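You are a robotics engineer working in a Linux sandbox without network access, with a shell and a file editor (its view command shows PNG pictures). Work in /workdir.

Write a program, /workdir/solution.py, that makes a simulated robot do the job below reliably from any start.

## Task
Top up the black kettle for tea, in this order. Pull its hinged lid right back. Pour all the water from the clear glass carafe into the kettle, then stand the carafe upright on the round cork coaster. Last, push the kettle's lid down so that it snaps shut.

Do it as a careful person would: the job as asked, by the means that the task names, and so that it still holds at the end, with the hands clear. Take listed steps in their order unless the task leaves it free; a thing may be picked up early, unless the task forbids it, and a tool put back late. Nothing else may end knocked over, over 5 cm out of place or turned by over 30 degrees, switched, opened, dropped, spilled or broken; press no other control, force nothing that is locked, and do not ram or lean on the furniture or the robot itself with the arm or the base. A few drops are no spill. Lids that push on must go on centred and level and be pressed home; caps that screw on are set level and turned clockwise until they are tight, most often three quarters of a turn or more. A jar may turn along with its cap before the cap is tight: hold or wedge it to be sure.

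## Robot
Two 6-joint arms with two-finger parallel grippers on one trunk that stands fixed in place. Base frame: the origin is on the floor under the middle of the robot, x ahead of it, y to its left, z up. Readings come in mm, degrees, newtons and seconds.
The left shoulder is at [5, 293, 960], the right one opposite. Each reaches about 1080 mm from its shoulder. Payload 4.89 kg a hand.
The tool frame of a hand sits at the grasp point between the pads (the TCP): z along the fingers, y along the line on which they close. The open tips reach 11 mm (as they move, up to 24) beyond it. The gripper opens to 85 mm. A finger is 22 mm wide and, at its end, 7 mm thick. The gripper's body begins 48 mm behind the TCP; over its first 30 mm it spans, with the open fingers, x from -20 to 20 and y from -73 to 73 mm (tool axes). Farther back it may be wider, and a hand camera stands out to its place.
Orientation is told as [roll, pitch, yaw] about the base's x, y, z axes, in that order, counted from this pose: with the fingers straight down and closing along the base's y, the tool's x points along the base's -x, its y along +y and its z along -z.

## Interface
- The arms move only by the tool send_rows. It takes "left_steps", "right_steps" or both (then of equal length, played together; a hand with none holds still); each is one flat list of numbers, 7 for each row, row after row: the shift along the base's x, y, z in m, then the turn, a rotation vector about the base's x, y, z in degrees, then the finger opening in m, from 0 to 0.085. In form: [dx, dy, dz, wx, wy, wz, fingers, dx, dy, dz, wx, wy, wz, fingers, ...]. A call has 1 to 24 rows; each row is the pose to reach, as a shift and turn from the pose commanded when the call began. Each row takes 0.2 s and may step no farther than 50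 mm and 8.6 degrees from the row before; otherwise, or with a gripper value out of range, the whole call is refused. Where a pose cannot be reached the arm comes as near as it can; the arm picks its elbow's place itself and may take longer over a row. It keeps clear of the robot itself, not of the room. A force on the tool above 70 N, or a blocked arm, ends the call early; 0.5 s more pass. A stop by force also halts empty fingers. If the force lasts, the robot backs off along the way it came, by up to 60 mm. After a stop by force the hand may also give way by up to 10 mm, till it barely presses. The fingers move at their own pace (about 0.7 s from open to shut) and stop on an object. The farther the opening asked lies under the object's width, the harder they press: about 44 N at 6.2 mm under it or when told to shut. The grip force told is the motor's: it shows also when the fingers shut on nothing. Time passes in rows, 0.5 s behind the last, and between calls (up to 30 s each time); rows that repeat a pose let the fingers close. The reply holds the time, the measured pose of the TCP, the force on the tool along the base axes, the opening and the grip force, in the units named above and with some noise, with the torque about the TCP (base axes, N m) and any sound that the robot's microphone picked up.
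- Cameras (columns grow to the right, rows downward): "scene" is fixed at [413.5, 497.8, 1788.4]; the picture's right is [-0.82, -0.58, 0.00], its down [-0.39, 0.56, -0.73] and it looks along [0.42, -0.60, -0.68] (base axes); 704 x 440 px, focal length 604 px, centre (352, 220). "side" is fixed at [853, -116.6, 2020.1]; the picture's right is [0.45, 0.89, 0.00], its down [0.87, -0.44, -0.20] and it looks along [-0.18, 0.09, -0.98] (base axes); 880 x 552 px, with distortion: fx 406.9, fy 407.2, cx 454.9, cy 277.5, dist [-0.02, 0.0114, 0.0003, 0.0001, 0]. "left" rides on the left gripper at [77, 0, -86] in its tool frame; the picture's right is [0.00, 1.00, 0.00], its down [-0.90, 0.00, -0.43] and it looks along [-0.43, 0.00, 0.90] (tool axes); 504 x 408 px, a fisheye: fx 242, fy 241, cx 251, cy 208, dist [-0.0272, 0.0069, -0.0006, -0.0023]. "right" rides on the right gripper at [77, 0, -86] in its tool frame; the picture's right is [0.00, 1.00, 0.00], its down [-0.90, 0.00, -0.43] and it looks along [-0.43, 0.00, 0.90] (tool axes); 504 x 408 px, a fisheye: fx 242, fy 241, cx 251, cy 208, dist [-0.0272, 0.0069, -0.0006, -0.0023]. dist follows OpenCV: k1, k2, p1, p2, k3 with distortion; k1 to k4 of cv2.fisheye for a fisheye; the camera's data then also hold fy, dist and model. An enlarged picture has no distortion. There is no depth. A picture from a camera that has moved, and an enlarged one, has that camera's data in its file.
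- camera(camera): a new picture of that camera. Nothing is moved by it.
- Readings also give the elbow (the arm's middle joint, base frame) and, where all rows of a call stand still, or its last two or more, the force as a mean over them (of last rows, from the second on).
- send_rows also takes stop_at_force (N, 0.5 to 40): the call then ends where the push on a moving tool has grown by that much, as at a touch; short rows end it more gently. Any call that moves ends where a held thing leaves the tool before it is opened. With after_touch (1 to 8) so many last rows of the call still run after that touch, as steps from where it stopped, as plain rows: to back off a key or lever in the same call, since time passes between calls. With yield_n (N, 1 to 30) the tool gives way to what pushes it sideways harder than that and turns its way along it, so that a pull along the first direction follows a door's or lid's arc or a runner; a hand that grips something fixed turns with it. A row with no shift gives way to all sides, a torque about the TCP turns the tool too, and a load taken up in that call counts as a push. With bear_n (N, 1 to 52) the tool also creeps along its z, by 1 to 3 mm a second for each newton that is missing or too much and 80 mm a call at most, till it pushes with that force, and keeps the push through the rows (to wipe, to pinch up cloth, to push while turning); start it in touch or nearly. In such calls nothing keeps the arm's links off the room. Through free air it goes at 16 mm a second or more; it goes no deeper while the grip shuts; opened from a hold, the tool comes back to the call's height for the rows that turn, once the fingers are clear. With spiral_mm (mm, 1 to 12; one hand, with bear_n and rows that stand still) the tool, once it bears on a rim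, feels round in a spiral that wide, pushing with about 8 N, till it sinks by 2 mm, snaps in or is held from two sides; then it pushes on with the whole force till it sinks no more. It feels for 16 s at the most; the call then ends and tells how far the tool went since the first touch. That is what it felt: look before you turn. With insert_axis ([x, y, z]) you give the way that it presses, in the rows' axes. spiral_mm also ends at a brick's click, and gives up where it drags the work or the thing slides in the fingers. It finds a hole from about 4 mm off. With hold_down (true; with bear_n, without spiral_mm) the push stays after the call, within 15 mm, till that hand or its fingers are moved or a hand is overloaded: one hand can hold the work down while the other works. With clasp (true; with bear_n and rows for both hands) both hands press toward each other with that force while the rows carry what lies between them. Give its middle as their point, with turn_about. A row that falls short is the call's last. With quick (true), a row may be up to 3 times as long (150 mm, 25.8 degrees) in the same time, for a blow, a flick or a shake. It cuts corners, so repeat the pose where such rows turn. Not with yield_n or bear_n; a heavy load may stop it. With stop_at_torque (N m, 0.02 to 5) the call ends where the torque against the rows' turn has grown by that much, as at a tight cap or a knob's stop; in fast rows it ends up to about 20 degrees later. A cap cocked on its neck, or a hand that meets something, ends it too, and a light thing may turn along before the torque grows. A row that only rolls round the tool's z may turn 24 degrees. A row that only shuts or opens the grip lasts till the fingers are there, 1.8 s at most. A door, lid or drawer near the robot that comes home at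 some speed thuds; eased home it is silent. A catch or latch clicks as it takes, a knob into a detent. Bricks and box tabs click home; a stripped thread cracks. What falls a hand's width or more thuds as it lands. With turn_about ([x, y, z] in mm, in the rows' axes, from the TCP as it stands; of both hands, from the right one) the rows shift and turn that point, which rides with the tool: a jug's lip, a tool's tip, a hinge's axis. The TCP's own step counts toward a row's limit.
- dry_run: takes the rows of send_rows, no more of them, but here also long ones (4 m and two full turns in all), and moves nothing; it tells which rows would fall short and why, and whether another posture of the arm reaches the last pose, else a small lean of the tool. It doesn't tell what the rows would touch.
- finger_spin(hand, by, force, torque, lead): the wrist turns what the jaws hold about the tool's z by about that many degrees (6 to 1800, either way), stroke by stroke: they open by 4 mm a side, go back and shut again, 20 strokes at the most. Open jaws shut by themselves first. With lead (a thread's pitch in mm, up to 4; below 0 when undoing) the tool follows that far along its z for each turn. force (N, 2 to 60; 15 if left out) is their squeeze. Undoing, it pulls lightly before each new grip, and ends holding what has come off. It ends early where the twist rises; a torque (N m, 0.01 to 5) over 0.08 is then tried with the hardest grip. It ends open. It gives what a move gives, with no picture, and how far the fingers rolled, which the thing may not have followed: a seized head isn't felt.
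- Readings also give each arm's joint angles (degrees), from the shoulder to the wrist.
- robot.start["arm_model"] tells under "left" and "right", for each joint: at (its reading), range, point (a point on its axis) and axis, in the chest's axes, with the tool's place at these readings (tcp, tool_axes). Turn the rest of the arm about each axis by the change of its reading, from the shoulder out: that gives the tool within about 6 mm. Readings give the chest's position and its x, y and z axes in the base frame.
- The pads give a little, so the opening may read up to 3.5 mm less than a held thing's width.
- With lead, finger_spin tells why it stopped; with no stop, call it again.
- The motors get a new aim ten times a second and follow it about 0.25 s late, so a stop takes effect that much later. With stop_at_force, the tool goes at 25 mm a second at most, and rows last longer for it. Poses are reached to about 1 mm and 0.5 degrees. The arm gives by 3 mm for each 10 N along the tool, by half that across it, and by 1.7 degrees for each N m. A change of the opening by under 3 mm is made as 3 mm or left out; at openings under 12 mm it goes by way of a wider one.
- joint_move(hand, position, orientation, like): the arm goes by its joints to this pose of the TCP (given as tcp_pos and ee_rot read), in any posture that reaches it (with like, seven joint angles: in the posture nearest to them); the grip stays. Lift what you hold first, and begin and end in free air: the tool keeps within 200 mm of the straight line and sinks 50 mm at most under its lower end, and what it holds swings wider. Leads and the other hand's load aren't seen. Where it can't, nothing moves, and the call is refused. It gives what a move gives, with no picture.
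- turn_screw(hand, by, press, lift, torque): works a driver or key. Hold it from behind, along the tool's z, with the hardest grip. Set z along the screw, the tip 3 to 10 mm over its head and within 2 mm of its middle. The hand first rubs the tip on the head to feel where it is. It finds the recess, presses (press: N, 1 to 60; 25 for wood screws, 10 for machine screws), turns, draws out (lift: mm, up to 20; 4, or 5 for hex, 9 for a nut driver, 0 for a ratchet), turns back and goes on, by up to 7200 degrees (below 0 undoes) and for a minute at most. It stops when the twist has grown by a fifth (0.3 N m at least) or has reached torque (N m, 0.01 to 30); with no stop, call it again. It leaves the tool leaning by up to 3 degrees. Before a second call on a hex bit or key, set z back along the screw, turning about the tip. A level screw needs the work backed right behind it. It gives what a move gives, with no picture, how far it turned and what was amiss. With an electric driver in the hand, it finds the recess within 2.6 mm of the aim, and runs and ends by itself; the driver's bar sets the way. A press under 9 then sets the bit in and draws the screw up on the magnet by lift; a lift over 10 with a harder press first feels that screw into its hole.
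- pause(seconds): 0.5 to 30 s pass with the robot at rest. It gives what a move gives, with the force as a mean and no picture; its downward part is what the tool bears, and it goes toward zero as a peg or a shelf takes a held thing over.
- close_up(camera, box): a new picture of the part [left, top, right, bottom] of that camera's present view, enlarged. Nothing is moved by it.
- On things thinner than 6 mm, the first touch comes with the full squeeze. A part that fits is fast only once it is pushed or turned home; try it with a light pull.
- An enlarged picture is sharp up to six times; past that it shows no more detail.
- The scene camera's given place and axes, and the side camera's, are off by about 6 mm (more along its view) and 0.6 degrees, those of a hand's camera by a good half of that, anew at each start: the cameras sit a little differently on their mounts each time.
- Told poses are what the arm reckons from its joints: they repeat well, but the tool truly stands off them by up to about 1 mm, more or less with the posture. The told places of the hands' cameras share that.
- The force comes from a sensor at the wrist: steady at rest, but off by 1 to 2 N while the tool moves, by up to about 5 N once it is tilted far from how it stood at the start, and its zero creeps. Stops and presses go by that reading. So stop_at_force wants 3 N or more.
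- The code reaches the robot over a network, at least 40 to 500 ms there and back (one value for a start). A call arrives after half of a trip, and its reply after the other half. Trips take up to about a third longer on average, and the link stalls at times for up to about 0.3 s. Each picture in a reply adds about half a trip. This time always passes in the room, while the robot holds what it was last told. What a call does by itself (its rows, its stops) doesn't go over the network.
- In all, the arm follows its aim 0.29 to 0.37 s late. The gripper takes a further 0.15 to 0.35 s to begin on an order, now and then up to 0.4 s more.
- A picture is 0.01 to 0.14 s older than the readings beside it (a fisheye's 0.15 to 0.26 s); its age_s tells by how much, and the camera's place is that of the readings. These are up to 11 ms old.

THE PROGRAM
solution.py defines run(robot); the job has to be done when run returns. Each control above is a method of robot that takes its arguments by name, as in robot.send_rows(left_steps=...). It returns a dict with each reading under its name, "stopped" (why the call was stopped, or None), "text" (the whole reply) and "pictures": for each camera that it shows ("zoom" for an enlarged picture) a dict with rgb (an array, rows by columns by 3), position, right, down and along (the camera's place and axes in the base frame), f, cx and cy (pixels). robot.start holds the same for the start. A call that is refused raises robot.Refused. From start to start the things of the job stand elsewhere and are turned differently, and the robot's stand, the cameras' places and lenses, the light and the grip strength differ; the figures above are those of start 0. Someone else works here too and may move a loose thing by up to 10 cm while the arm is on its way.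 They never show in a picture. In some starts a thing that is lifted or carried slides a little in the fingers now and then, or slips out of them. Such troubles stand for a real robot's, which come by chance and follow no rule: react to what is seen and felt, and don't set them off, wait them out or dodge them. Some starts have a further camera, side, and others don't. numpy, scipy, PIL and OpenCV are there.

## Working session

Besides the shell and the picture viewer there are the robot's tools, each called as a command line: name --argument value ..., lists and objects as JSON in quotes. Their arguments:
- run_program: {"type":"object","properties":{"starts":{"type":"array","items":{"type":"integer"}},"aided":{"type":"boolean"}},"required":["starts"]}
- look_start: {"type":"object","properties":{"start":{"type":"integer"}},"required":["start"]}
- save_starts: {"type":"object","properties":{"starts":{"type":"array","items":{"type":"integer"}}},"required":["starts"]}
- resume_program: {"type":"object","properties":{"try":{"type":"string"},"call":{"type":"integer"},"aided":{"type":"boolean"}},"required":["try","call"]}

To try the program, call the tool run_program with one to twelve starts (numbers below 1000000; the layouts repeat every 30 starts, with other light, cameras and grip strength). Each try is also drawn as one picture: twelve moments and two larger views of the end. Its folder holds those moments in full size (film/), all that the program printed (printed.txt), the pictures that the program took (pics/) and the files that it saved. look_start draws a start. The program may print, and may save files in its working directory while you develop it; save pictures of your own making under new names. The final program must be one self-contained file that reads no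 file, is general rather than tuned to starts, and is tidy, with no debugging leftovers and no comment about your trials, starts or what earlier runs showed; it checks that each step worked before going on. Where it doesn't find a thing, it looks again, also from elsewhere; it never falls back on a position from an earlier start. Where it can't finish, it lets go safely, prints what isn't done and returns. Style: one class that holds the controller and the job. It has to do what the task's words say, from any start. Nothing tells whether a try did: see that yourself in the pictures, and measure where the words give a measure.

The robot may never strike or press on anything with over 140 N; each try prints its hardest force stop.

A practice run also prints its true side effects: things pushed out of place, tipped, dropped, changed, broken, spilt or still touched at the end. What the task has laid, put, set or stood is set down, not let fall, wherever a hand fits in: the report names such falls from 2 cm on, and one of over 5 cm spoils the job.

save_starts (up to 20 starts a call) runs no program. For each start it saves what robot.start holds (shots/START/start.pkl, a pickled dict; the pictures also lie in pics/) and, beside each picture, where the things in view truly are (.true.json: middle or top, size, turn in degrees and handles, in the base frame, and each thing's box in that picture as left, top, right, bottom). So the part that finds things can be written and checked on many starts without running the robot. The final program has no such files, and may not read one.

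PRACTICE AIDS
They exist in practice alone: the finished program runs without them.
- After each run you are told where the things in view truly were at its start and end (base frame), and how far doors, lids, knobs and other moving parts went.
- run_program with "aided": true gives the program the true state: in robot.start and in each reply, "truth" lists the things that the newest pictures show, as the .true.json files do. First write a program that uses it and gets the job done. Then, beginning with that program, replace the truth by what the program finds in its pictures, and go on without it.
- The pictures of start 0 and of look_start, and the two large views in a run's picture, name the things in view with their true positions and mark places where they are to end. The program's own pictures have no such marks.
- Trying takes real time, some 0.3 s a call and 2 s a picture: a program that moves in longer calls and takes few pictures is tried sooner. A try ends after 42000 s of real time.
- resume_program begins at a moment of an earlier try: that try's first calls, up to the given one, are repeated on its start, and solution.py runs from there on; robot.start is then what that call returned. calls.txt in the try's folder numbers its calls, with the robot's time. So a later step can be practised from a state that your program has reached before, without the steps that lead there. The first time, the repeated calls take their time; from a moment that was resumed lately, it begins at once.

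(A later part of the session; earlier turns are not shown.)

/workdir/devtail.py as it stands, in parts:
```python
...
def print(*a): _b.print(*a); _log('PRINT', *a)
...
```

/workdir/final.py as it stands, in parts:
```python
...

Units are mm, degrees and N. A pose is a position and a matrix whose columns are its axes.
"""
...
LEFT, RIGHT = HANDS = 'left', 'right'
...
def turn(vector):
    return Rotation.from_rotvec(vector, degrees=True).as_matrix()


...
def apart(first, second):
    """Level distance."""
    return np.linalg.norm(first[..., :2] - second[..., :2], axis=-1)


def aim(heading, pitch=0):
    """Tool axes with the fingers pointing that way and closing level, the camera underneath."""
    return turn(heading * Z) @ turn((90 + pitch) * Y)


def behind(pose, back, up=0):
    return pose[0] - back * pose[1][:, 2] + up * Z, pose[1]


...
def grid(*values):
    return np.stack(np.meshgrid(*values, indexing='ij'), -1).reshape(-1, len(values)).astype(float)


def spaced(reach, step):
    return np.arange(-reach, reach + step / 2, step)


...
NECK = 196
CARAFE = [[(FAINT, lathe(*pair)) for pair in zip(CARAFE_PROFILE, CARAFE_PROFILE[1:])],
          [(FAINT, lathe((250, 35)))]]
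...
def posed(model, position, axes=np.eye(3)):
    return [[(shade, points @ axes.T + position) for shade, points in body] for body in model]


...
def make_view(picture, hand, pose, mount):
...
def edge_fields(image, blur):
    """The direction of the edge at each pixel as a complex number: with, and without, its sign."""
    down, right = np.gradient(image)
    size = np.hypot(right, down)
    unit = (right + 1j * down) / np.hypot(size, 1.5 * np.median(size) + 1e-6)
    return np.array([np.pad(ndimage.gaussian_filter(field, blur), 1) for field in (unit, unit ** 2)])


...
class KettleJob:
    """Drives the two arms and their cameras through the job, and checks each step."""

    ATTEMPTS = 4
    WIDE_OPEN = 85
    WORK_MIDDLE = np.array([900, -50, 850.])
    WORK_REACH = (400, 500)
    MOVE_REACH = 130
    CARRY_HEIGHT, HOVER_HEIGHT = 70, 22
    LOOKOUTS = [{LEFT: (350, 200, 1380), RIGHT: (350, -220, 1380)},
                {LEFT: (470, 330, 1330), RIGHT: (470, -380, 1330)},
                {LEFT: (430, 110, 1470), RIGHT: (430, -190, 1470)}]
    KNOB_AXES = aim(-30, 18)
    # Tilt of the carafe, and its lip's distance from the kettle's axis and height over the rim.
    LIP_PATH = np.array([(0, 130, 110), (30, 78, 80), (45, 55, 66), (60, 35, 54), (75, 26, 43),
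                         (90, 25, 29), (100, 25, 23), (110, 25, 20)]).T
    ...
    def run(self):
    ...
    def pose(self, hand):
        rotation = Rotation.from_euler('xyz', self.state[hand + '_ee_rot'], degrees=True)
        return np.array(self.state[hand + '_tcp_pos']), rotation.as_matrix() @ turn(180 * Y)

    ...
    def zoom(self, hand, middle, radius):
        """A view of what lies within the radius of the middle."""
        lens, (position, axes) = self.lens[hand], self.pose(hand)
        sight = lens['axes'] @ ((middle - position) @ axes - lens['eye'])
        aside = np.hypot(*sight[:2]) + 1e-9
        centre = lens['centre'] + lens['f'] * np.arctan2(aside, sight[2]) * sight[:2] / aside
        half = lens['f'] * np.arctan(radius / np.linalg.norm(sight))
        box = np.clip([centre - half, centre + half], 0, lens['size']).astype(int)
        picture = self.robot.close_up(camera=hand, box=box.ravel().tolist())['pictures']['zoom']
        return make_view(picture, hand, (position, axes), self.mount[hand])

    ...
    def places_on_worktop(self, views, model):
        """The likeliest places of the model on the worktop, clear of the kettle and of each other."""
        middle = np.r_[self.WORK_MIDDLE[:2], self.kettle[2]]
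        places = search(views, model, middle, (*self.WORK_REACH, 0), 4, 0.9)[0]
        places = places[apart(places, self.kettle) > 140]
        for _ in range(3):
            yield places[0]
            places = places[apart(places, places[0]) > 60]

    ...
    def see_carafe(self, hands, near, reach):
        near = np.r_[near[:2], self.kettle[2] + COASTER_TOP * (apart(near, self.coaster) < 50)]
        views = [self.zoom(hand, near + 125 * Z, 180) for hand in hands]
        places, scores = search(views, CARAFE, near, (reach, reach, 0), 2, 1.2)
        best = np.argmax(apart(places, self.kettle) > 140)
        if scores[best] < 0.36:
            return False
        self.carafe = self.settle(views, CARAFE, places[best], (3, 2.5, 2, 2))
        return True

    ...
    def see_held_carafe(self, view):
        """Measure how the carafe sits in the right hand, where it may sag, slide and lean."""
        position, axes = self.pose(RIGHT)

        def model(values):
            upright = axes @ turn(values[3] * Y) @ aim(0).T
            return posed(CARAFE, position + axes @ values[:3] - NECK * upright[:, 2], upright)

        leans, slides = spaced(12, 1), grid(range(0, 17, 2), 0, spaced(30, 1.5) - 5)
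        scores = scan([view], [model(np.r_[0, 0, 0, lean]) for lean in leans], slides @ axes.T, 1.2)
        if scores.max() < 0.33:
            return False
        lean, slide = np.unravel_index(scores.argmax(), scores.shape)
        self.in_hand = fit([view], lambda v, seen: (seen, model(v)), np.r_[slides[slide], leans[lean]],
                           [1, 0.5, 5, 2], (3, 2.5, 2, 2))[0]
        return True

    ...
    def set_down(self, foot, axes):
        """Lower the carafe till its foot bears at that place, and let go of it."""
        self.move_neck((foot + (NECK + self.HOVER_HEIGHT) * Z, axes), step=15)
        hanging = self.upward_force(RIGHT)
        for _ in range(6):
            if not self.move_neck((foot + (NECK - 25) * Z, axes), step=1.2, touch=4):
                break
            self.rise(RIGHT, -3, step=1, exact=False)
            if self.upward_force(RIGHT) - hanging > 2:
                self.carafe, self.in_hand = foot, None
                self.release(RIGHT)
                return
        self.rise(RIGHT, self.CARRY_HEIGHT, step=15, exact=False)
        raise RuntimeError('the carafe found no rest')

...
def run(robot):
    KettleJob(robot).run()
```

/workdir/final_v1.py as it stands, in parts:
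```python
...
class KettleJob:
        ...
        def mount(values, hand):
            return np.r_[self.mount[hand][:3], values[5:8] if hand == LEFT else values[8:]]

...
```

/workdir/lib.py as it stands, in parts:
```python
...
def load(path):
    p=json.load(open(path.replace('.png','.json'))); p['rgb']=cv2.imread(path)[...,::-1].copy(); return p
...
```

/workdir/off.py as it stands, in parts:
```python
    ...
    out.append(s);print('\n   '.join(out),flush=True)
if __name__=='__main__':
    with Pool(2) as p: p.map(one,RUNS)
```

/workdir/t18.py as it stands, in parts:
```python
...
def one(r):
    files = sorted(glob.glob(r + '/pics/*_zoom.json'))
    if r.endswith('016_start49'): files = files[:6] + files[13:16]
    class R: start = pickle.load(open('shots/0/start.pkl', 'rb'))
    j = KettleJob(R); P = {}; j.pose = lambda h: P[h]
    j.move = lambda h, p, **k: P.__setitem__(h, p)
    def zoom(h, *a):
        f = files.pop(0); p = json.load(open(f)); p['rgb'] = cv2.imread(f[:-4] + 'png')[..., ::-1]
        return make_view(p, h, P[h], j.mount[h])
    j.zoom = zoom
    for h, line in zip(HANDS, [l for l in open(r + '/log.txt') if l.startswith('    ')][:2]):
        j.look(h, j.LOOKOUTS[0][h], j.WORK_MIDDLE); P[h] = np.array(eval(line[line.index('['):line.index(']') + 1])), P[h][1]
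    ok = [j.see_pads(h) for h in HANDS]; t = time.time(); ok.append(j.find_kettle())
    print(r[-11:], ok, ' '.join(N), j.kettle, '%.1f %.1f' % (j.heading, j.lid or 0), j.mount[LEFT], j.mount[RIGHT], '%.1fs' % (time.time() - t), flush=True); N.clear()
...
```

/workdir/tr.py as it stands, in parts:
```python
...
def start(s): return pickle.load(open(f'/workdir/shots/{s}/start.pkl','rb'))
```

View /tmp/s27.png

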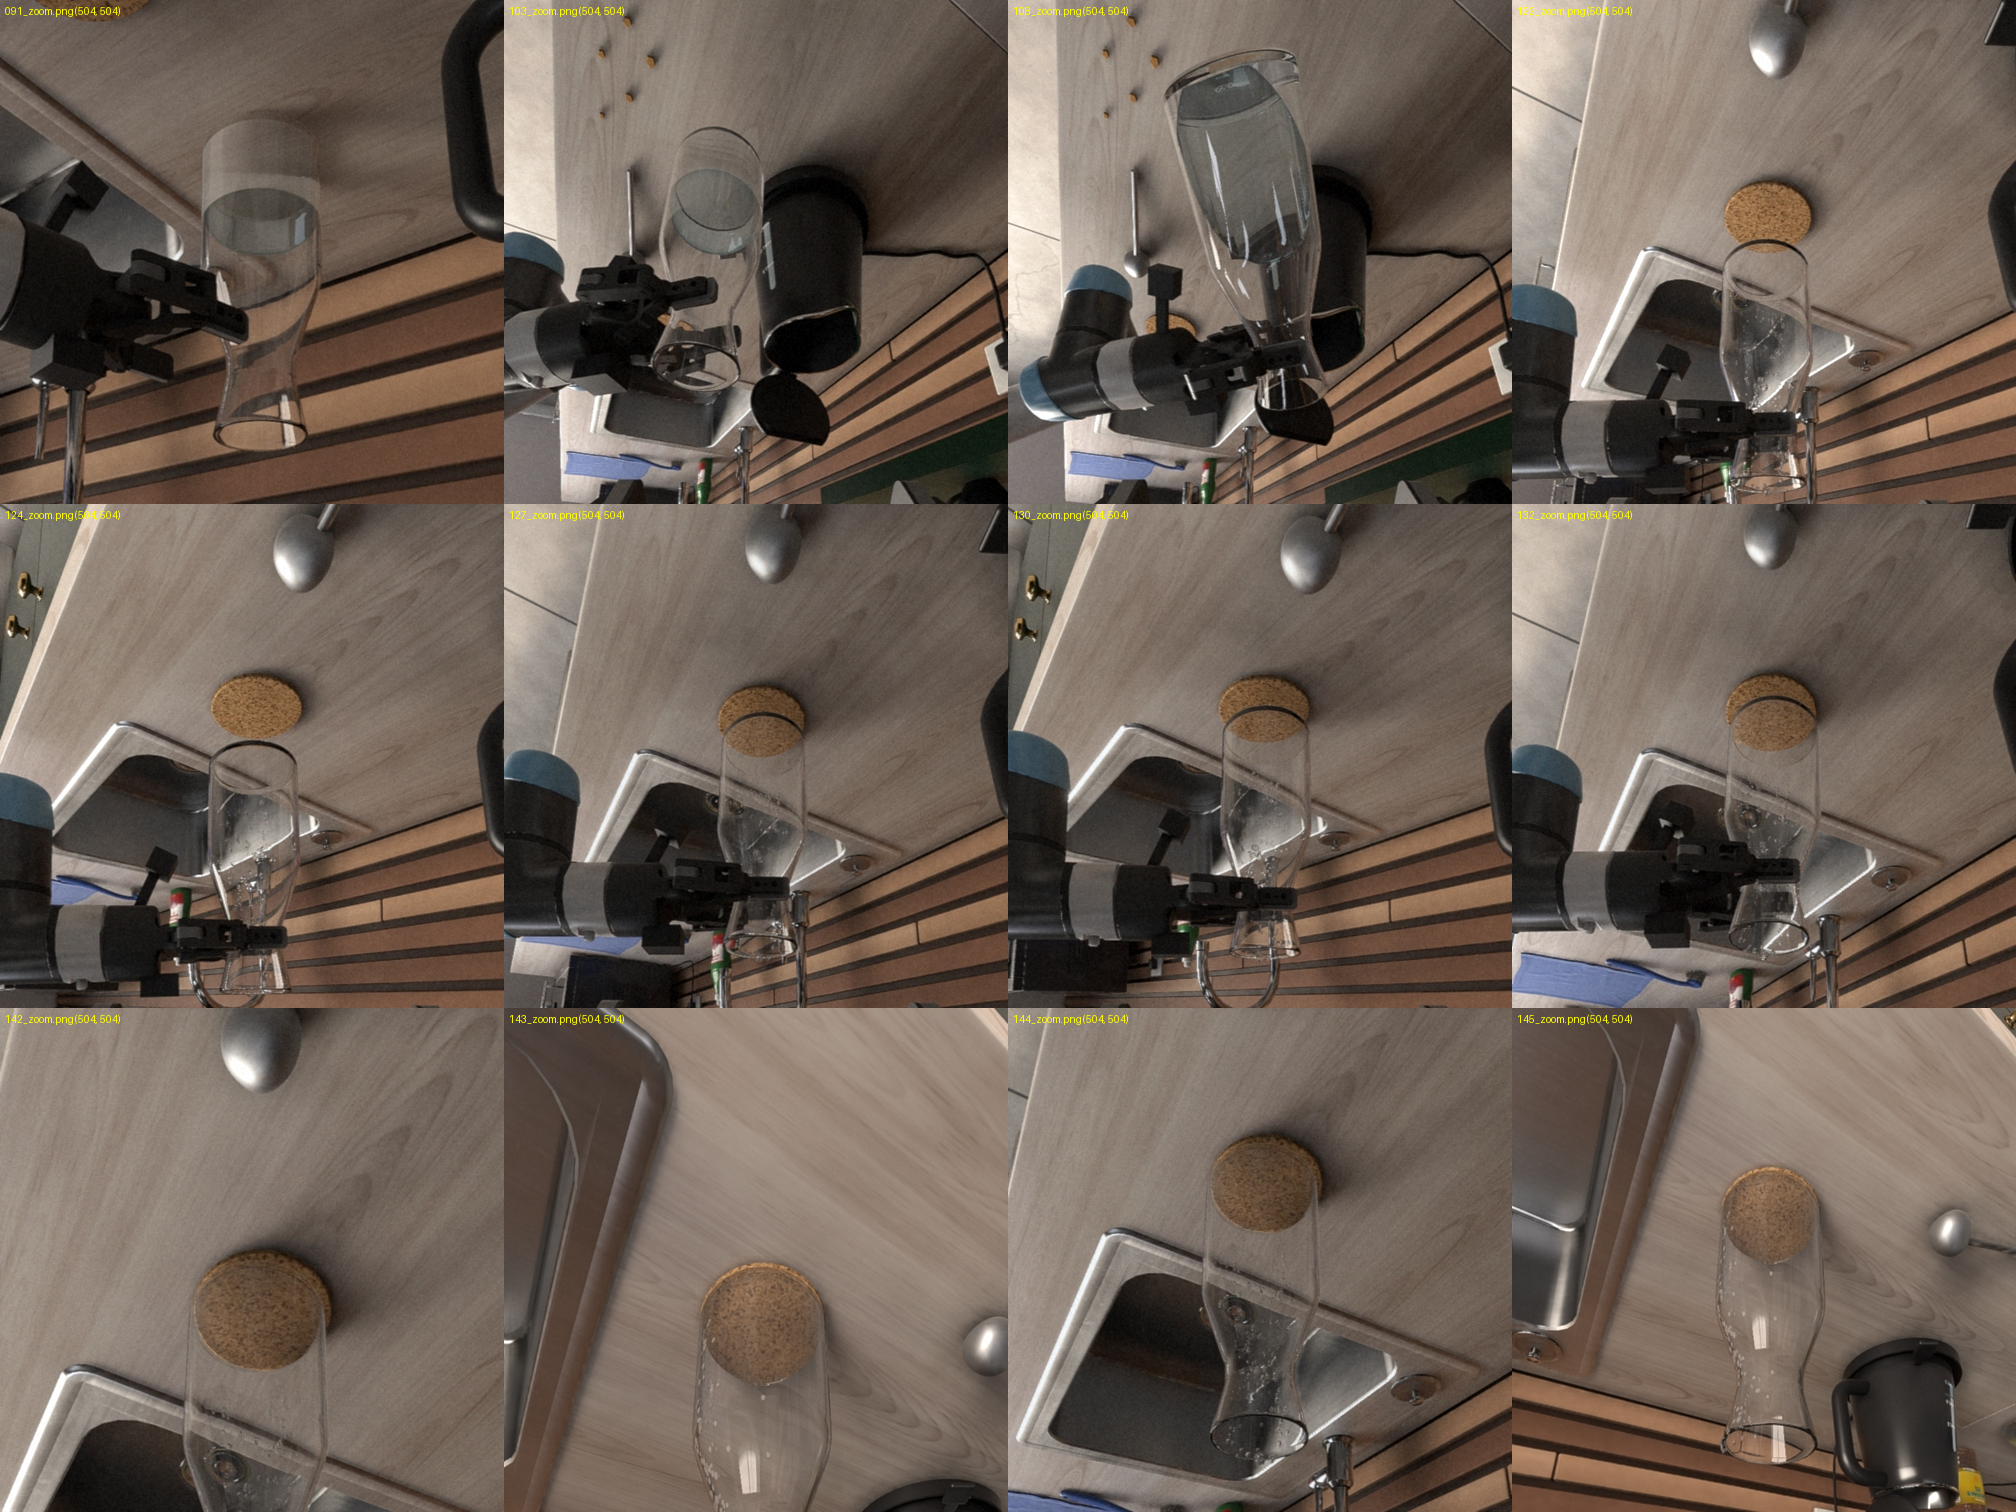

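```bash
cd /workdir && cat > rep.py <<'E'
"""Replay of a stored try: the stored pictures are served in order; all carafe scans are collected."""
import json, glob, numpy as np, cv2, pickle, sys, copy
import final_v2 as F
from final_v2 import *
from multiprocessing import Pool
np.set_printoptions(precision=1, suppress=True, linewidth=220)
class Replay(KettleJob):
    def __init__(s, r):
        class R: start = pickle.load(open('shots/0/start.pkl', 'rb')); Refused = KeyError
        s.P = {}
        for h in HANDS:
            s.P[h] = (np.array(R.start[h + '_tcp_pos']), Rotation.from_euler('xyz', R.start[h + '_ee_rot'], degrees=True).as_matrix() @ turn(180 * Y))
        super().__init__(R); s.state = dict(text='click'); s.files = sorted(glob.glob(r + '/pics/*_zoom.json')); s.W = dict(left=85, right=85); s.n = {}; s.rec = []; s.stage = ''
    def pose(s, h): return s.P[h]
    def width(s, h): return s.W[h]
    def move(s, h, *poses, step=45, opening=None, exact=True, touch=None):
        if opening is not None:
            s.opening[h] = opening; s.W[h] = opening if opening > 12 else (23 if h == LEFT or s.lid < 8 else 55)
        s.P[h] = poses[-1]
        if touch == 4: s.P[h] = behind(poses[-1], 0, 25)
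        return touch == 4
    def upward_force(s, h, seconds=0.5):
        c = sys._getframe(1).f_code.co_name; k = s.n[c] = s.n.get(c, -1) + 1
        return dict(hold_kettle=(0, 28), free_catch=(0, 0), take_carafe=(0, -6), pour=(-6, -3), drain=(-3, -3), set_down=(-3, 3))[c][k % 2]
    def zoom(s, h, *a):
        f = s.files.pop(0); p = json.load(open(f)); p['rgb'] = cv2.imread(f[:-4] + 'png')[..., ::-1]
        L = s.lens[h]; A = Rotation.from_matrix(np.array([p['right'], p['down'], p['along']]).T @ L['axes']).as_matrix()
        pose = np.array(p['position']) - A @ L['eye'], A
        assert np.linalg.norm(pose[0] - s.P[h][0]) < 25, (f, pose[0], s.P[h][0])
        return dict(make_view(p, h, pose, s.mount[h]), file=f[:-4] + 'png')
def slim(v): return {k: x for k, x in v.items() if k not in ('colours', 'image')}
def one(r):
    j = Replay(r); rec = []; last = [0]
    _scan, _search = F.scan, F.search
    def scan(*a): x = _scan(*a); last[0] = x.max(); return x
    def search(views, model, middle, reach, step, blur):
        x = _search(views, model, middle, reach, step, blur)
        if model is CARAFE: rec.append(dict(kind='over' if reach[0] > 300 else 'near', by=sys._getframe(2).f_code.co_name, views=[slim(v) for v in views], middle=middle, reach=reach, best=x[0][0], score=x[1][0], kettle=j.kettle))
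        return x
    F.scan, F.search = scan, search
    def held(view):
        ok = KettleJob.see_held_carafe(j, view)
        rec.append(dict(kind='held', by=sys._getframe(2).f_code.co_name, views=[slim(view)], pose=j.pose(RIGHT), score=last[0], in_hand=j.in_hand, ok=ok)); return ok
    j.see_held_carafe = held
    try: j.run()
    except Exception as e: print(r, 'ERR', repr(e))
    F.scan, F.search = _scan, _search
    print(r[-11:], len(j.files), ' '.join(f"{e['kind'][0]}{e['score']:.2f}" for e in rec), flush=True)
    return r, rec
if __name__ == '__main__':
    runs = sorted(sum((glob.glob(a) for a in sys.argv[2:]), []))
    with Pool(2) as p: pickle.dump(dict(p.map(one, runs, 1)), open(sys.argv[1], 'wb'))
E
cp final.py final_v2.py; export OMP_NUM_THREADS=1 OPENBLAS_NUM_THREADS=1; time python3 rep.py rec1.pkl 'runs/017_*' 'runs/018_*' 2>&1 | grep -v '^Done'
```

```text
017_start31 0 o0.28 n0.52 n0.53 n0.48 n0.53 n0.50 h0.57 h0.49 h0.49 h0.48 n0.50
017_start33 0 o0.35 n0.52 n0.59 n0.51 n0.48 n0.46 h0.52 h0.48 h0.45 h0.43 n0.49
017_start36 0 o0.42 n0.58 n0.61 n0.55 n0.53 n0.48 h0.51 h0.50 h0.46 h0.47 n0.51
017_start34 0 o0.44 n0.62 n0.67 n0.57 n0.56 n0.53 h0.62 h0.57 h0.44 h0.43 n0.52
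017_start40 0 o0.39 n0.62 n0.63 n0.55 n0.57 n0.53 h0.56 h0.57 h0.50 h0.46 n0.53
017_start39 0 o0.32 n0.22 n0.59 n0.61 n0.59 n0.58 n0.51 h0.59 h0.61 h0.51 h0.44 n0.58
017_start45 0 o0.37 n0.61 n0.64 n0.59 n0.57 n0.54 h0.58 h0.47 h0.48 h0.46 n0.50
017_start42 0 o0.32 n0.56 n0.57 n0.54 n0.55 n0.52 h0.59 h0.48 h0.48 h0.44 n0.56
017_start47 0 o0.36 n0.58 n0.62 n0.56 n0.56 n0.53 h0.58 h0.48 h0.43 h0.43 n0.53
017_start46 0 o0.36 n0.55 n0.58 n0.51 n0.52 n0.47 h0.51 h0.47 h0.47 h0.42 n0.54
017_start48 0 o0.40 n0.54 n0.60 n0.53 n0.51 n0.47 h0.52 h0.41 h0.45 h0.42 n0.55
017_start60 0 o0.35 n0.22 n0.58 n0.60 n0.59 n0.54 n0.53 h0.54 h0.50 h0.47 h0.45 n0.56
018_start20 0 o0.30 n0.57 n0.56 n0.52 n0.55 n0.53 h0.57 h0.49 h0.53 h0.51 n0.53
018_start21 0 o0.43 n0.55 n0.61 n0.54 n0.53 n0.51 h0.56 h0.52 h0.47 h0.37 n0.49
018_start22 0 o0.32 n0.52 n0.50 n0.53 n0.51 n0.49 h0.54 h0.35 h0.42 h0.44 n0.46
018_start23 0 o0.42 n0.60 n0.64 n0.58 n0.54 n0.51 h0.57 h0.43 h0.46 h0.48 n0.55
018_start24 0 o0.32 n0.58 n0.61 n0.55 n0.55 n0.54 h0.55 h0.49 h0.44 h0.43 n0.51
018_start25 0 o0.33 n0.23 n0.00 n0.19 o0.29 n0.17 n0.55 n0.60 n0.55 n0.56 n0.49 h0.56 h0.50 h0.49 h0.48 n0.54
018_start26 0 o0.32 n0.64 n0.64 n0.59 n0.60 n0.56 h0.56 h0.50 h0.48 h0.42 n0.53
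018_start27 0 o0.37 n0.58 n0.64 n0.54 n0.50 n0.45 h0.57 h0.48 h0.31 h0.36 h0.33 h0.28 h0.45 n0.53
018_start28 0 o0.31 n0.51 n0.54 n0.49 n0.48 n0.43 h0.52 h0.48 h0.46 h0.44 n0.46
018_start29 0 o0.32 n0.21 n0.17 n0.54 n0.57 n0.53 n0.50 n0.48 h0.55 h0.44 h0.41 h0.46 n0.55
real	5m28.307s
user	9m30.839s
sys	0m37.469s
```

```bash
cd /workdir && cat > t19.py <<'E'
import pickle, sys, numpy as np, cv2
import final_v2 as F
from final_v2 import *
from multiprocessing import Pool
np.set_printoptions(precision=2, suppress=True, linewidth=220)
REC = pickle.load(open('rec1.pkl', 'rb'))
def load(v):
    c = cv2.imread(v['file'])[..., ::-1].astype(np.float32)
    return dict(v, colours=c, image=cv2.GaussianBlur(np.log(c @ np.float32([0.6, 0.3, 0.1]) + 12), (0, 0), 0.7))
def variant(k, wide, clip=None):
    def ef(image, blur):
        down, right = np.gradient(image); size = np.hypot(right, down)
        unit = (right + 1j * down) / np.hypot(size, 1.5 * np.median(size) + 1e-6)
        g = ndimage.gaussian_filter
        return np.array([np.pad(f, 1) for f in (g(unit, blur), g(unit ** 2, blur) - k * g(unit ** 2, wide * blur))])
    return ef
VARS = {'old': variant(0, 1), '1x4': variant(1, 4), '1x7': variant(1, 7), '1x12': variant(1, 12), '.6x7': variant(.6, 7), '1x2.5': variant(1, 2.5)}
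def one(r):
    rec = REC[r]; true = [e for e in rec if e['kind'] == 'near' and e['score'] > 0.4][0]['best']; out = []
    for e in rec:
        if e['kind'] != 'over': continue
        views = [load(v) for v in e['views']]; row = []
        for name, ef in VARS.items():
            F.edge_fields = ef
            p, s = search(views, CARAFE, e['middle'], e['reach'], 4, 0.9)
            ok = apart(p, e['kettle']) > 140; p, s = p[ok], s[ok]
            d = apart(p, true); row.append((s[d < 15][0], s[d > 60][0]))
        out.append(row); print(r[-11:], '  '.join('%.2f/%.2f' % x for x in row), flush=True)
    return out
if __name__ == '__main__':
    print(' ' * 11, '  '.join('%9s' % k for k in VARS))
    with Pool(2) as p: A = np.array(sum(p.map(one, sorted(REC), 1), []))
    q = A[..., 0] / A[..., 1]; print('ratio min', q.min(0), 'median', np.median(q, 0))
E
export OMP_NUM_THREADS=1 OPENBLAS_NUM_THREADS=1; time python3 t19.py
```

```text
                  old        1x4        1x7       1x12       .6x7      1x2.5
017_start33 0.35/0.20  0.22/0.12  0.29/0.16  0.32/0.20  0.31/0.16  0.14/0.08
017_start31 0.27/0.18  0.21/0.14  0.25/0.19  0.27/0.21  0.26/0.18  0.15/0.10
017_start34 0.44/0.20  0.22/0.11  0.31/0.16  0.36/0.18  0.36/0.15  0.14/0.07
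017_start36 0.42/0.20  0.29/0.13  0.37/0.19  0.40/0.22  0.39/0.19  0.19/0.08
017_start39 0.25/0.25  0.19/0.14  0.25/0.18  0.27/0.21  0.25/0.19  0.12/0.10
017_start40 0.39/0.18  0.26/0.11  0.34/0.15  0.37/0.18  0.36/0.15  0.17/0.08
017_start42 0.32/0.23  0.22/0.14  0.27/0.18  0.29/0.20  0.29/0.18  0.16/0.10
017_start45 0.37/0.21  0.27/0.13  0.34/0.20  0.37/0.23  0.35/0.19  0.18/0.09
017_start46 0.36/0.20  0.18/0.11  0.25/0.14  0.30/0.16  0.29/0.15  0.12/0.08
017_start47 0.36/0.19  0.17/0.12  0.25/0.16  0.30/0.19  0.29/0.16  0.10/0.09
017_start48 0.40/0.21  0.23/0.13  0.30/0.16  0.34/0.18  0.34/0.17  0.15/0.09
017_start60 0.23/0.24  0.19/0.14  0.24/0.20  0.27/0.23  0.24/0.20  0.13/0.09
018_start20 0.30/0.24  0.21/0.14  0.27/0.20  0.29/0.23  0.28/0.20  0.14/0.09
018_start21 0.43/0.26  0.27/0.14  0.34/0.22  0.37/0.27  0.37/0.24  0.18/0.09
018_start22 0.32/0.22  0.20/0.12  0.26/0.15  0.28/0.17  0.28/0.16  0.13/0.09
018_start23 0.42/0.20  0.25/0.14  0.32/0.16  0.36/0.18  0.36/0.14  0.16/0.10
018_start25 0.19/0.24  0.17/0.14  0.21/0.21  0.22/0.24  0.20/0.20  0.12/0.10
018_start24 0.32/0.23  0.21/0.14  0.28/0.19  0.31/0.23  0.29/0.20  0.15/0.10
018_start25 0.23/0.26  0.18/0.15  0.22/0.21  0.24/0.23  0.22/0.20  0.12/0.10
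018_start26 0.32/0.22  0.22/0.15  0.28/0.20  0.32/0.23  0.30/0.19  0.14/0.11
018_start27 0.37/0.19  0.27/0.12  0.34/0.14  0.37/0.15  0.35/0.15  0.19/0.10
018_start28 0.24/0.22  0.14/0.13  0.20/0.19  0.23/0.22  0.21/0.19  0.09/0.08
018_start29 0.21/0.23  0.19/0.14  0.21/0.18  0.23/0.20  0.21/0.18  0.14/0.10
ratio min [0.8  1.05 1.03 0.92 1.   1.08] median [1.48 1.55 1.52 1.42 1.65 1.53]
real	1m51.170s
user	3m23.300s
sys	0m6.280s
```

```bash
cd /workdir && cat > t20.py <<'E'
from t19 import *
VARS = {'old': variant(0, 1), '1x3': variant(1, 3), '1x4': variant(1, 4), '1x6': variant(1, 6), '.8x4': variant(.8, 4), '.7x5': variant(.7, 5)}
def held(view, pose, off):
    position, axes = pose
    def model(values):
        upright = axes @ turn(values[3] * Y) @ aim(0).T
        return posed(CARAFE, position + off + axes @ values[:3] - NECK * upright[:, 2], upright)
    leans, slides = spaced(12, 2 if np.any(off) else 1), grid(range(0, 17, 2), 0, spaced(30, 1.5) - 5)
    s = scan([view], [model(np.r_[0, 0, 0, lean]) for lean in leans], slides @ axes.T, 1.2)
    a, b = np.unravel_index(s.argmax(), s.shape)
    return s.max(), np.r_[slides[b], leans[a]]
def one(r):
    out = []
    for e in REC[r]:
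        if e['kind'] == 'over': continue
        views = [load(v) for v in e['views']]; row = []; ex = []
        for name, ef in VARS.items():
            F.edge_fields = ef
            if e['kind'] == 'near':
                p, s = search(views, CARAFE, e['middle'], (50, 50, 0), 2, 1.2)
                d = apart(p, e['best'])
                row.append((s[d < 8][0], s[d > 25][0]) if e['score'] > 0.4 else (np.nan, s[0])); ex.append(d[0])
            else:
                s, v = held(views[0], e['pose'], 0 * Z)
                row.append((s, max(held(views[0], e['pose'], k * e['pose'][1][:, 2])[0] for k in (-75, 70)))); ex.append(v)
        out.append((r, e['kind'] + str(len(views)), e['by'], row, ex))
    return out
if __name__ == '__main__':
    with Pool(2) as p: O = sum(p.map(one, sorted(REC), 1), [])
    pickle.dump(O, open('o20.pkl', 'wb')); print(list(VARS))
    for k in ('near2', 'near1', 'held1'):
        A = np.array([o[3] for o in O if o[1] == k]); print(k, len(A))
        print('  true min', np.nanmin(A[..., 0], 0), 'p5', np.nanpercentile(A[..., 0], 5, 0), 'med', np.nanmedian(A[..., 0], 0))
        print('  false max', A[..., 1].max(0), 'p95', np.percentile(A[..., 1], 95, 0), 'med', np.median(A[..., 1], 0))
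    for o in O:
        if o[1] == 'held1' and o[3][0][0] < 0.4: print(o[0], o[2], '  '.join('%.2f/%.2f' % x for x in o[3]), o[4][0], o[4][2])
E
export OMP_NUM_THREADS=1 OPENBLAS_NUM_THREADS=1; time python3 t20.py
```

```text
['old', '1x3', '1x4', '1x6', '.8x4', '.7x5']
near2 74
  true min [0.46 0.11 0.17 0.24 0.23 0.28] p5 [0.49 0.12 0.17 0.25 0.24 0.31] med [0.55 0.16 0.22 0.31 0.28 0.35]
  false max [0.32 0.07 0.09 0.12 0.14 0.17] p95 [0.23 0.05 0.07 0.09 0.1  0.12] med [0.18 0.04 0.05 0.07 0.07 0.1 ]
near1 66
  true min [0.43 0.11 0.17 0.25 0.23 0.29] p5 [0.47 0.14 0.2  0.27 0.25 0.31] med [0.54 0.18 0.24 0.32 0.3  0.36]
  false max [0.34 0.08 0.1  0.14 0.14 0.18] p95 [0.3  0.08 0.1  0.13 0.14 0.17] med [0.24 0.06 0.08 0.1  0.1  0.13]
held1 91
  true min [0.28 0.08 0.12 0.16 0.16 0.18] p5 [0.37 0.1  0.14 0.19 0.19 0.23] med [0.48 0.14 0.19 0.25 0.25 0.3 ]
  false max [0.49 0.13 0.17 0.24 0.24 0.29] p95 [0.44 0.11 0.15 0.21 0.2  0.26] med [0.24 0.08 0.1  0.12 0.12 0.14]
runs/018_start21 watch_coaster 0.37/0.20  0.15/0.08  0.19/0.10  0.24/0.12  0.23/0.11  0.26/0.13 [2.  0.  2.5 0. ] [2.  0.  2.5 0. ]
runs/018_start22 pour 0.35/0.24  0.11/0.06  0.15/0.07  0.20/0.09  0.19/0.09  0.23/0.12 [12.  0.  1. -2.] [10.   0.   2.5 -1. ]
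runs/018_start27 watch_coaster 0.31/0.20  0.10/0.08  0.13/0.09  0.16/0.12  0.16/0.12  0.20/0.13 [  6.   0. -11.  -3.] [  6.   0. -11.  -3.]
runs/018_start27 watch_coaster 0.36/0.26  0.12/0.13  0.15/0.15  0.20/0.18  0.19/0.17  0.23/0.19 [ 2.   0.  -6.5 -1. ] [ 6.   0.  -6.5 -1. ]
runs/018_start27 watch_coaster 0.33/0.23  0.10/0.07  0.14/0.10  0.18/0.13  0.17/0.12  0.21/0.15 [ 6.  0. -5. -1.] [ 6.   0.  -6.5 -2. ]
runs/018_start27 watch_coaster 0.28/0.12  0.10/0.07  0.13/0.09  0.16/0.11  0.16/0.09  0.18/0.10 [ 2.   0.  -6.5 -1. ] [12.   0.  -6.5 -1. ]
real	5m34.268s
user	10m13.266s
sys	0m23.197s
```

```bash
cd /workdir && python3 - <<'E'
import pickle, numpy as np, json, glob
R=pickle.load(open('rec1.pkl','rb'))
for r in sorted(R):
    for e in R[r]:
        if e['kind']=='over':
            L=[json.load(open(r+f'/pics/000_{h}.json')) for h in ('left','right')]
            print(r[-11:], [(round(v['f']), v['centre'].round()) for v in e['views']], [(round(l['f']),round(l['cx']),round(l['cy'])) for l in L])
E
cat runs/018_start25/pics/000_right.json
```

```text
017_start31 [(226, array([257., 386.])), (217, array([258., 382.]))] [(242, 251, 208), (242, 251, 208)]
017_start33 [(225, array([250., 386.])), (217, array([253., 381.]))] [(242, 251, 208), (242, 251, 208)]
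017_start34 [(226, array([251., 385.])), (217, array([250., 380.]))] [(242, 251, 208), (242, 251, 208)]
017_start36 [(224, array([258., 387.])), (217, array([256., 382.]))] [(242, 251, 208), (242, 251, 208)]
017_start39 [(226, array([251., 385.])), (217, array([253., 381.]))] [(242, 251, 208), (242, 251, 208)]
017_start40 [(224, array([256., 385.])), (217, array([256., 381.]))] [(242, 251, 208), (242, 251, 208)]
017_start42 [(224, array([256., 386.])), (218, array([257., 382.]))] [(242, 251, 208), (242, 251, 208)]
017_start45 [(225, array([250., 385.])), (217, array([253., 382.]))] [(242, 251, 208), (242, 251, 208)]
017_start46 [(225, array([250., 385.])), (219, array([251., 380.]))] [(242, 251, 208), (242, 251, 208)]
017_start47 [(225, array([253., 385.])), (217, array([256., 382.]))] [(242, 251, 208), (242, 251, 208)]
017_start48 [(226, array([251., 384.])), (217, array([253., 381.]))] [(242, 251, 208), (242, 251, 208)]
017_start60 [(226, array([254., 386.])), (217, array([247., 381.]))] [(242, 251, 208), (242, 251, 208)]
018_start20 [(225, array([250., 386.])), (217, array([253., 382.]))] [(242, 251, 208), (242, 251, 208)]
018_start21 [(224, array([256., 386.])), (219, array([251., 381.]))] [(242, 251, 208), (242, 251, 208)]
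018_start22 [(226, array([251., 385.])), (217, array([250., 380.]))] [(242, 251, 208), (242, 251, 208)]
018_start23 [(226, array([251., 385.])), (217, array([250., 381.]))] [(242, 251, 208), (242, 251, 208)]
018_start24 [(226, array([254., 385.])), (217, array([253., 381.]))] [(242, 251, 208), (242, 251, 208)]
018_start25 [(225, array([253., 386.])), (217, array([253., 382.]))] [(242, 251, 208), (242, 251, 208)]
018_start25 [(206, array([250., 374.])), (118, array([251., 251.]))] [(242, 251, 208), (242, 251, 208)]
018_start26 [(226, array([254., 386.])), (217, array([253., 381.]))] [(242, 251, 208), (242, 251, 208)]
018_start27 [(225, array([253., 386.])), (218, array([257., 382.]))] [(242, 251, 208), (242, 251, 208)]
018_start28 [(224, array([256., 386.])), (217, array([253., 381.]))] [(242, 251, 208), (242, 251, 208)]
018_start29 [(225, array([250., 385.])), (217, array([256., 382.]))] [(242, 251, 208), (242, 251, 208)]
{"position": [283.3, -143.2, 1391.5], "right": [-0.001, 1.0, 0.0004], "down": [0.9023, 0.0007, 0.4309], "along": [0.4309, 0.0007, -0.9023], "f": 242.0, "cx": 251.0, "cy": 208.0, "fy": 241.0, "dist": [-0.0272, 0.0069, -0.0006, -0.0023], "model": "fisheye", "age_s": 0.188}
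```

```bash
cd /workdir && python3 - <<'E'
s=open('final.py').read()
def rep(a,b):
    global s
    assert s.count(a)==1,(a,s.count(a)); s=s.replace(a,b)
rep('''    """The direction of the edge at each pixel as a complex number: with, and without, its sign."""
''','''    """The direction of the edge at each pixel as a complex number: with, and without, its sign.

    The second serves for glass, so the grain of the surroundings, which shows through, is taken off.
    """
''')
rep('''    return np.array([np.pad(ndimage.gaussian_filter(field, blur), 1) for field in (unit, unit ** 2)])
''','''    signed, unsigned = (ndimage.gaussian_filter(field, blur) for field in (unit, unit ** 2))
    return np.array([np.pad(signed, 1), np.pad(unsigned - ndimage.gaussian_filter(unsigned, 5 * blur), 1)])
''')
rep('''        half = lens['f'] * np.arctan(radius / np.linalg.norm(sight))
''','''        half = lens['f'] * min(np.arctan(radius / np.linalg.norm(sight)), np.radians(self.WIDEST_ZOOM))
''')
rep('''    WIDE_OPEN = 85
''','''    WIDE_OPEN = 85
    WIDEST_ZOOM = 36
    LEAST_GLASS_SCORE = 0.15
''')
rep('''        for _ in range(3):
            yield places[0]''','''        for _ in range(6):
            yield places[0]''')
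rep('if scores[best] < 0.36:','if scores[best] < self.LEAST_GLASS_SCORE:')
rep('if scores.max() < 0.33:','if scores.max() < self.LEAST_GLASS_SCORE:')
open('final.py','w').write(s)
E
diff final_v2.py final.py; sed 's/final_v2/final/' rep.py > rep3.py; export OMP_NUM_THREADS=1 OPENBLAS_NUM_THREADS=1; time python3 rep3.py rec2.pkl 'runs/017_*' 'runs/018_*' 2>&1 | grep -v '^Done' | cut -c1-200
```

```text
256c256,259
<     """The direction of the edge at each pixel as a complex number: with, and without, its sign."""
---
>     """The direction of the edge at each pixel as a complex number: with, and without, its sign.
> 
>     The second serves for glass, so the grain of the surroundings, which shows through, is taken off.
>     """
260c263,264
<     return np.array([np.pad(ndimage.gaussian_filter(field, blur), 1) for field in (unit, unit ** 2)])
---
>     signed, unsigned = (ndimage.gaussian_filter(field, blur) for field in (unit, unit ** 2))
>     return np.array([np.pad(signed, 1), np.pad(unsigned - ndimage.gaussian_filter(unsigned, 5 * blur), 1)])
351a356,357
>     WIDEST_ZOOM = 36
>     LEAST_GLASS_SCORE = 0.15
499c505
<         half = lens['f'] * np.arctan(radius / np.linalg.norm(sight))
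---
>         half = lens['f'] * min(np.arctan(radius / np.linalg.norm(sight)), np.radians(self.WIDEST_ZOOM))
521c527
<         for _ in range(3):
---
>         for _ in range(6):
635c641
<         if scores[best] < 0.36:
---
>         if scores[best] < self.LEAST_GLASS_SCORE:
656c662
<         if scores.max() < 0.33:
---
>         if scores.max() < self.LEAST_GLASS_SCORE:
017_start31 0 o0.23 n0.27 n0.30 n0.25 n0.28 n0.28 h0.28 h0.23 h0.23 h0.23 n0.23
017_start33 0 o0.25 n0.25 n0.27 n0.26 n0.26 n0.24 h0.24 h0.25 h0.18 h0.19 n0.21
017_start34 0 o0.26 n0.31 n0.34 n0.28 n0.28 n0.27 h0.31 h0.27 h0.20 h0.24 n0.25
017_start36 0 o0.33 n0.31 n0.34 n0.29 n0.26 n0.24 h0.21 h0.23 h0.18 h0.24 n0.23
runs/017_start39 ERR AssertionError(('runs/017_start39/pics/038_zoom.json', array([ 796.6,  239.6, 1173.6]), array([ 455.2,  152.4, 1364.7])))
017_start39 26 o0.22 n0.04 n0.06
017_start40 0 o0.30 n0.31 n0.32 n0.27 n0.30 n0.29 h0.26 h0.27 h0.21 h0.20 n0.21
017_start42 0 o0.25 n0.29 n0.29 n0.29 n0.30 n0.29 h0.29 h0.24 h0.22 h0.18 n0.27
017_start45 0 o0.31 n0.32 n0.34 n0.32 n0.31 n0.30 h0.29 h0.23 h0.21 h0.21 n0.24
017_start46 0 o0.21 n0.27 n0.28 n0.25 n0.26 n0.23 h0.22 h0.23 h0.19 h0.18 n0.22
017_start47 0 o0.21 n0.28 n0.30 n0.28 n0.29 n0.28 h0.28 h0.23 h0.19 h0.20 n0.25
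017_start48 0 o0.27 n0.27 n0.28 n0.28 n0.28 n0.27 h0.26 h0.20 h0.20 h0.21 n0.29
runs/017_start60 ERR AssertionError(('runs/017_start60/pics/039_zoom.json', array([ 846.7,  289.3, 1172.5]), array([ 455.2,  152.4, 1364.7])))
017_start60 26 o0.21 n0.09 n0.03
018_start20 0 o0.24 n0.31 n0.32 n0.29 n0.30 n0.29 h0.27 h0.25 h0.23 h0.24 n0.25
018_start21 0 o0.31 n0.24 n0.25 n0.26 n0.28 n0.26 h0.29 h0.26 h0.25 h0.22 n0.24
018_start22 0 o0.23 n0.24 n0.22 n0.28 n0.26 n0.25 h0.27 h0.18 h0.20 h0.19 n0.21
018_start23 0 o0.29 n0.30 n0.29 n0.30 n0.27 n0.27 h0.28 h0.20 h0.22 h0.22 n0.25
runs/018_start25 ERR AssertionError(('runs/018_start25/pics/042_zoom.json', array([ 557.6,  253.4, 1318.2]), array([ 455.2,  152.4, 1364.7])))
018_start25 32 o0.19 n0.05 n0.05 n0.00
018_start24 0 o0.24 n0.30 n0.32 n0.28 n0.29 n0.29 h0.25 h0.25 h0.19 h0.20 n0.25
018_start26 0 o0.25 n0.32 n0.31 n0.29 n0.31 n0.29 h0.27 h0.23 h0.21 h0.16 n0.23
runs/018_start27 ERR AssertionError(('runs/018_start27/pics/130_zoom.json', array([ 574.6,   13. , 1183.5]), array([ 632.3,    3.1, 1224.6])))
018_start27 11 o0.31 n0.31 n0.34 n0.29 n0.28 n0.27 h0.30 h0.25 h0.15 h0.18 h0.18
runs/018_start29 ERR AssertionError(('runs/018_start29/pics/040_zoom.json', array([ 797.7,  286.6, 1173.7]), array([ 455.2,  152.4, 1364.7])))
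018_start29 26 o0.20 n0.05 n0.04 n0.06
018_start28 0 o0.16 n0.26 n0.28 n0.25 n0.25 n0.23 h0.24 h0.24 h0.19 h0.22 n0.21
real	5m13.842s
user	9m30.200s
sys	0m35.066s
```

```bash
cd /workdir && python3 - <<'E'
import pickle
from PIL import Image, ImageDraw
R=pickle.load(open('rec1.pkl','rb'))
W=Image.new('RGB',(504*4,504*2))
for k,r in enumerate(['runs/018_start28','runs/018_start29']):
    fs=[v['file'] for v in R[r][0]['views']]+[v['file'] for v in [e for e in R[r] if e['kind']=='near' and e['score']>0.4][0]['views']]
    for i,f in enumerate(fs): W.paste(Image.open(f).convert('RGB'),(504*i,504*k))
W.save('/tmp/s28.png')
E
```

```text
(no output)
```

View /tmp/s28.png

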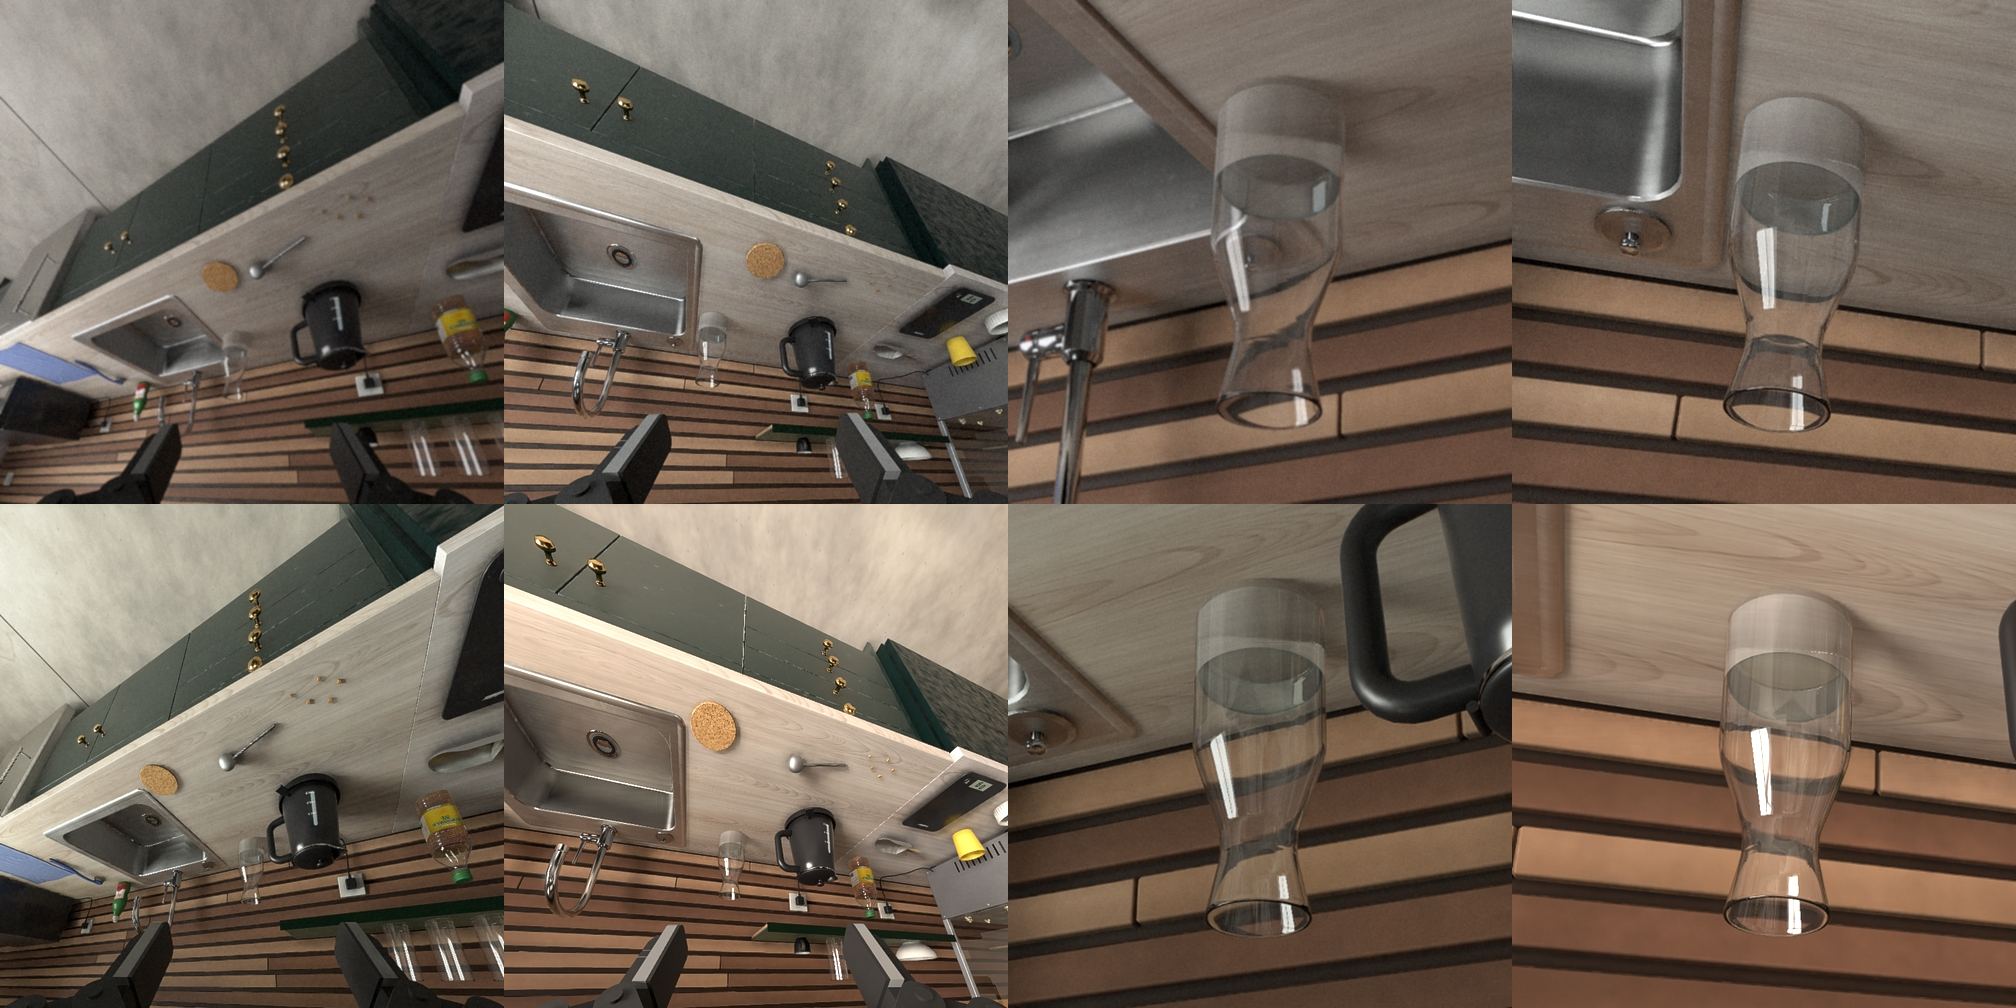

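```bash
cd /workdir && python3 - <<'E'
import pickle, numpy as np
np.set_printoptions(precision=1,suppress=True)
A,B=(pickle.load(open(f,'rb')) for f in ('rec1.pkl','rec2.pkl'))
dn=[];dh=[]
for r in A:
    if len(A[r])!=len(B[r]): continue
    for a,b in zip(A[r],B[r]):
        if a['kind']=='near': dn.append(np.linalg.norm(a['best']-b['best']))
        if a['kind']=='held': dh.append(np.abs(a['in_hand']-b['in_hand']))
print(len(dn),np.percentile(dn,[50,95,100])); print(len(dh),np.percentile(dh,[50,95,100],axis=0))
rng=np.random.default_rng(5)
print([int(30*k+l) for k,l in zip(rng.integers(10,30000,12),[25,29,27,28,8,14,19,9,0,22,21,26])])
E
cp final.py solution.py
```

```text
102 [0.  2.  4.5]
68 [[0.  0.  0.  0. ]
 [1.3 0.  0.3 0.2]
 [2.7 0.7 1.2 0.5]]
[603805, 724589, 20697, 727228, 422108, 463934, 567319, 257439, 881550, 48832, 250341, 345236]
```

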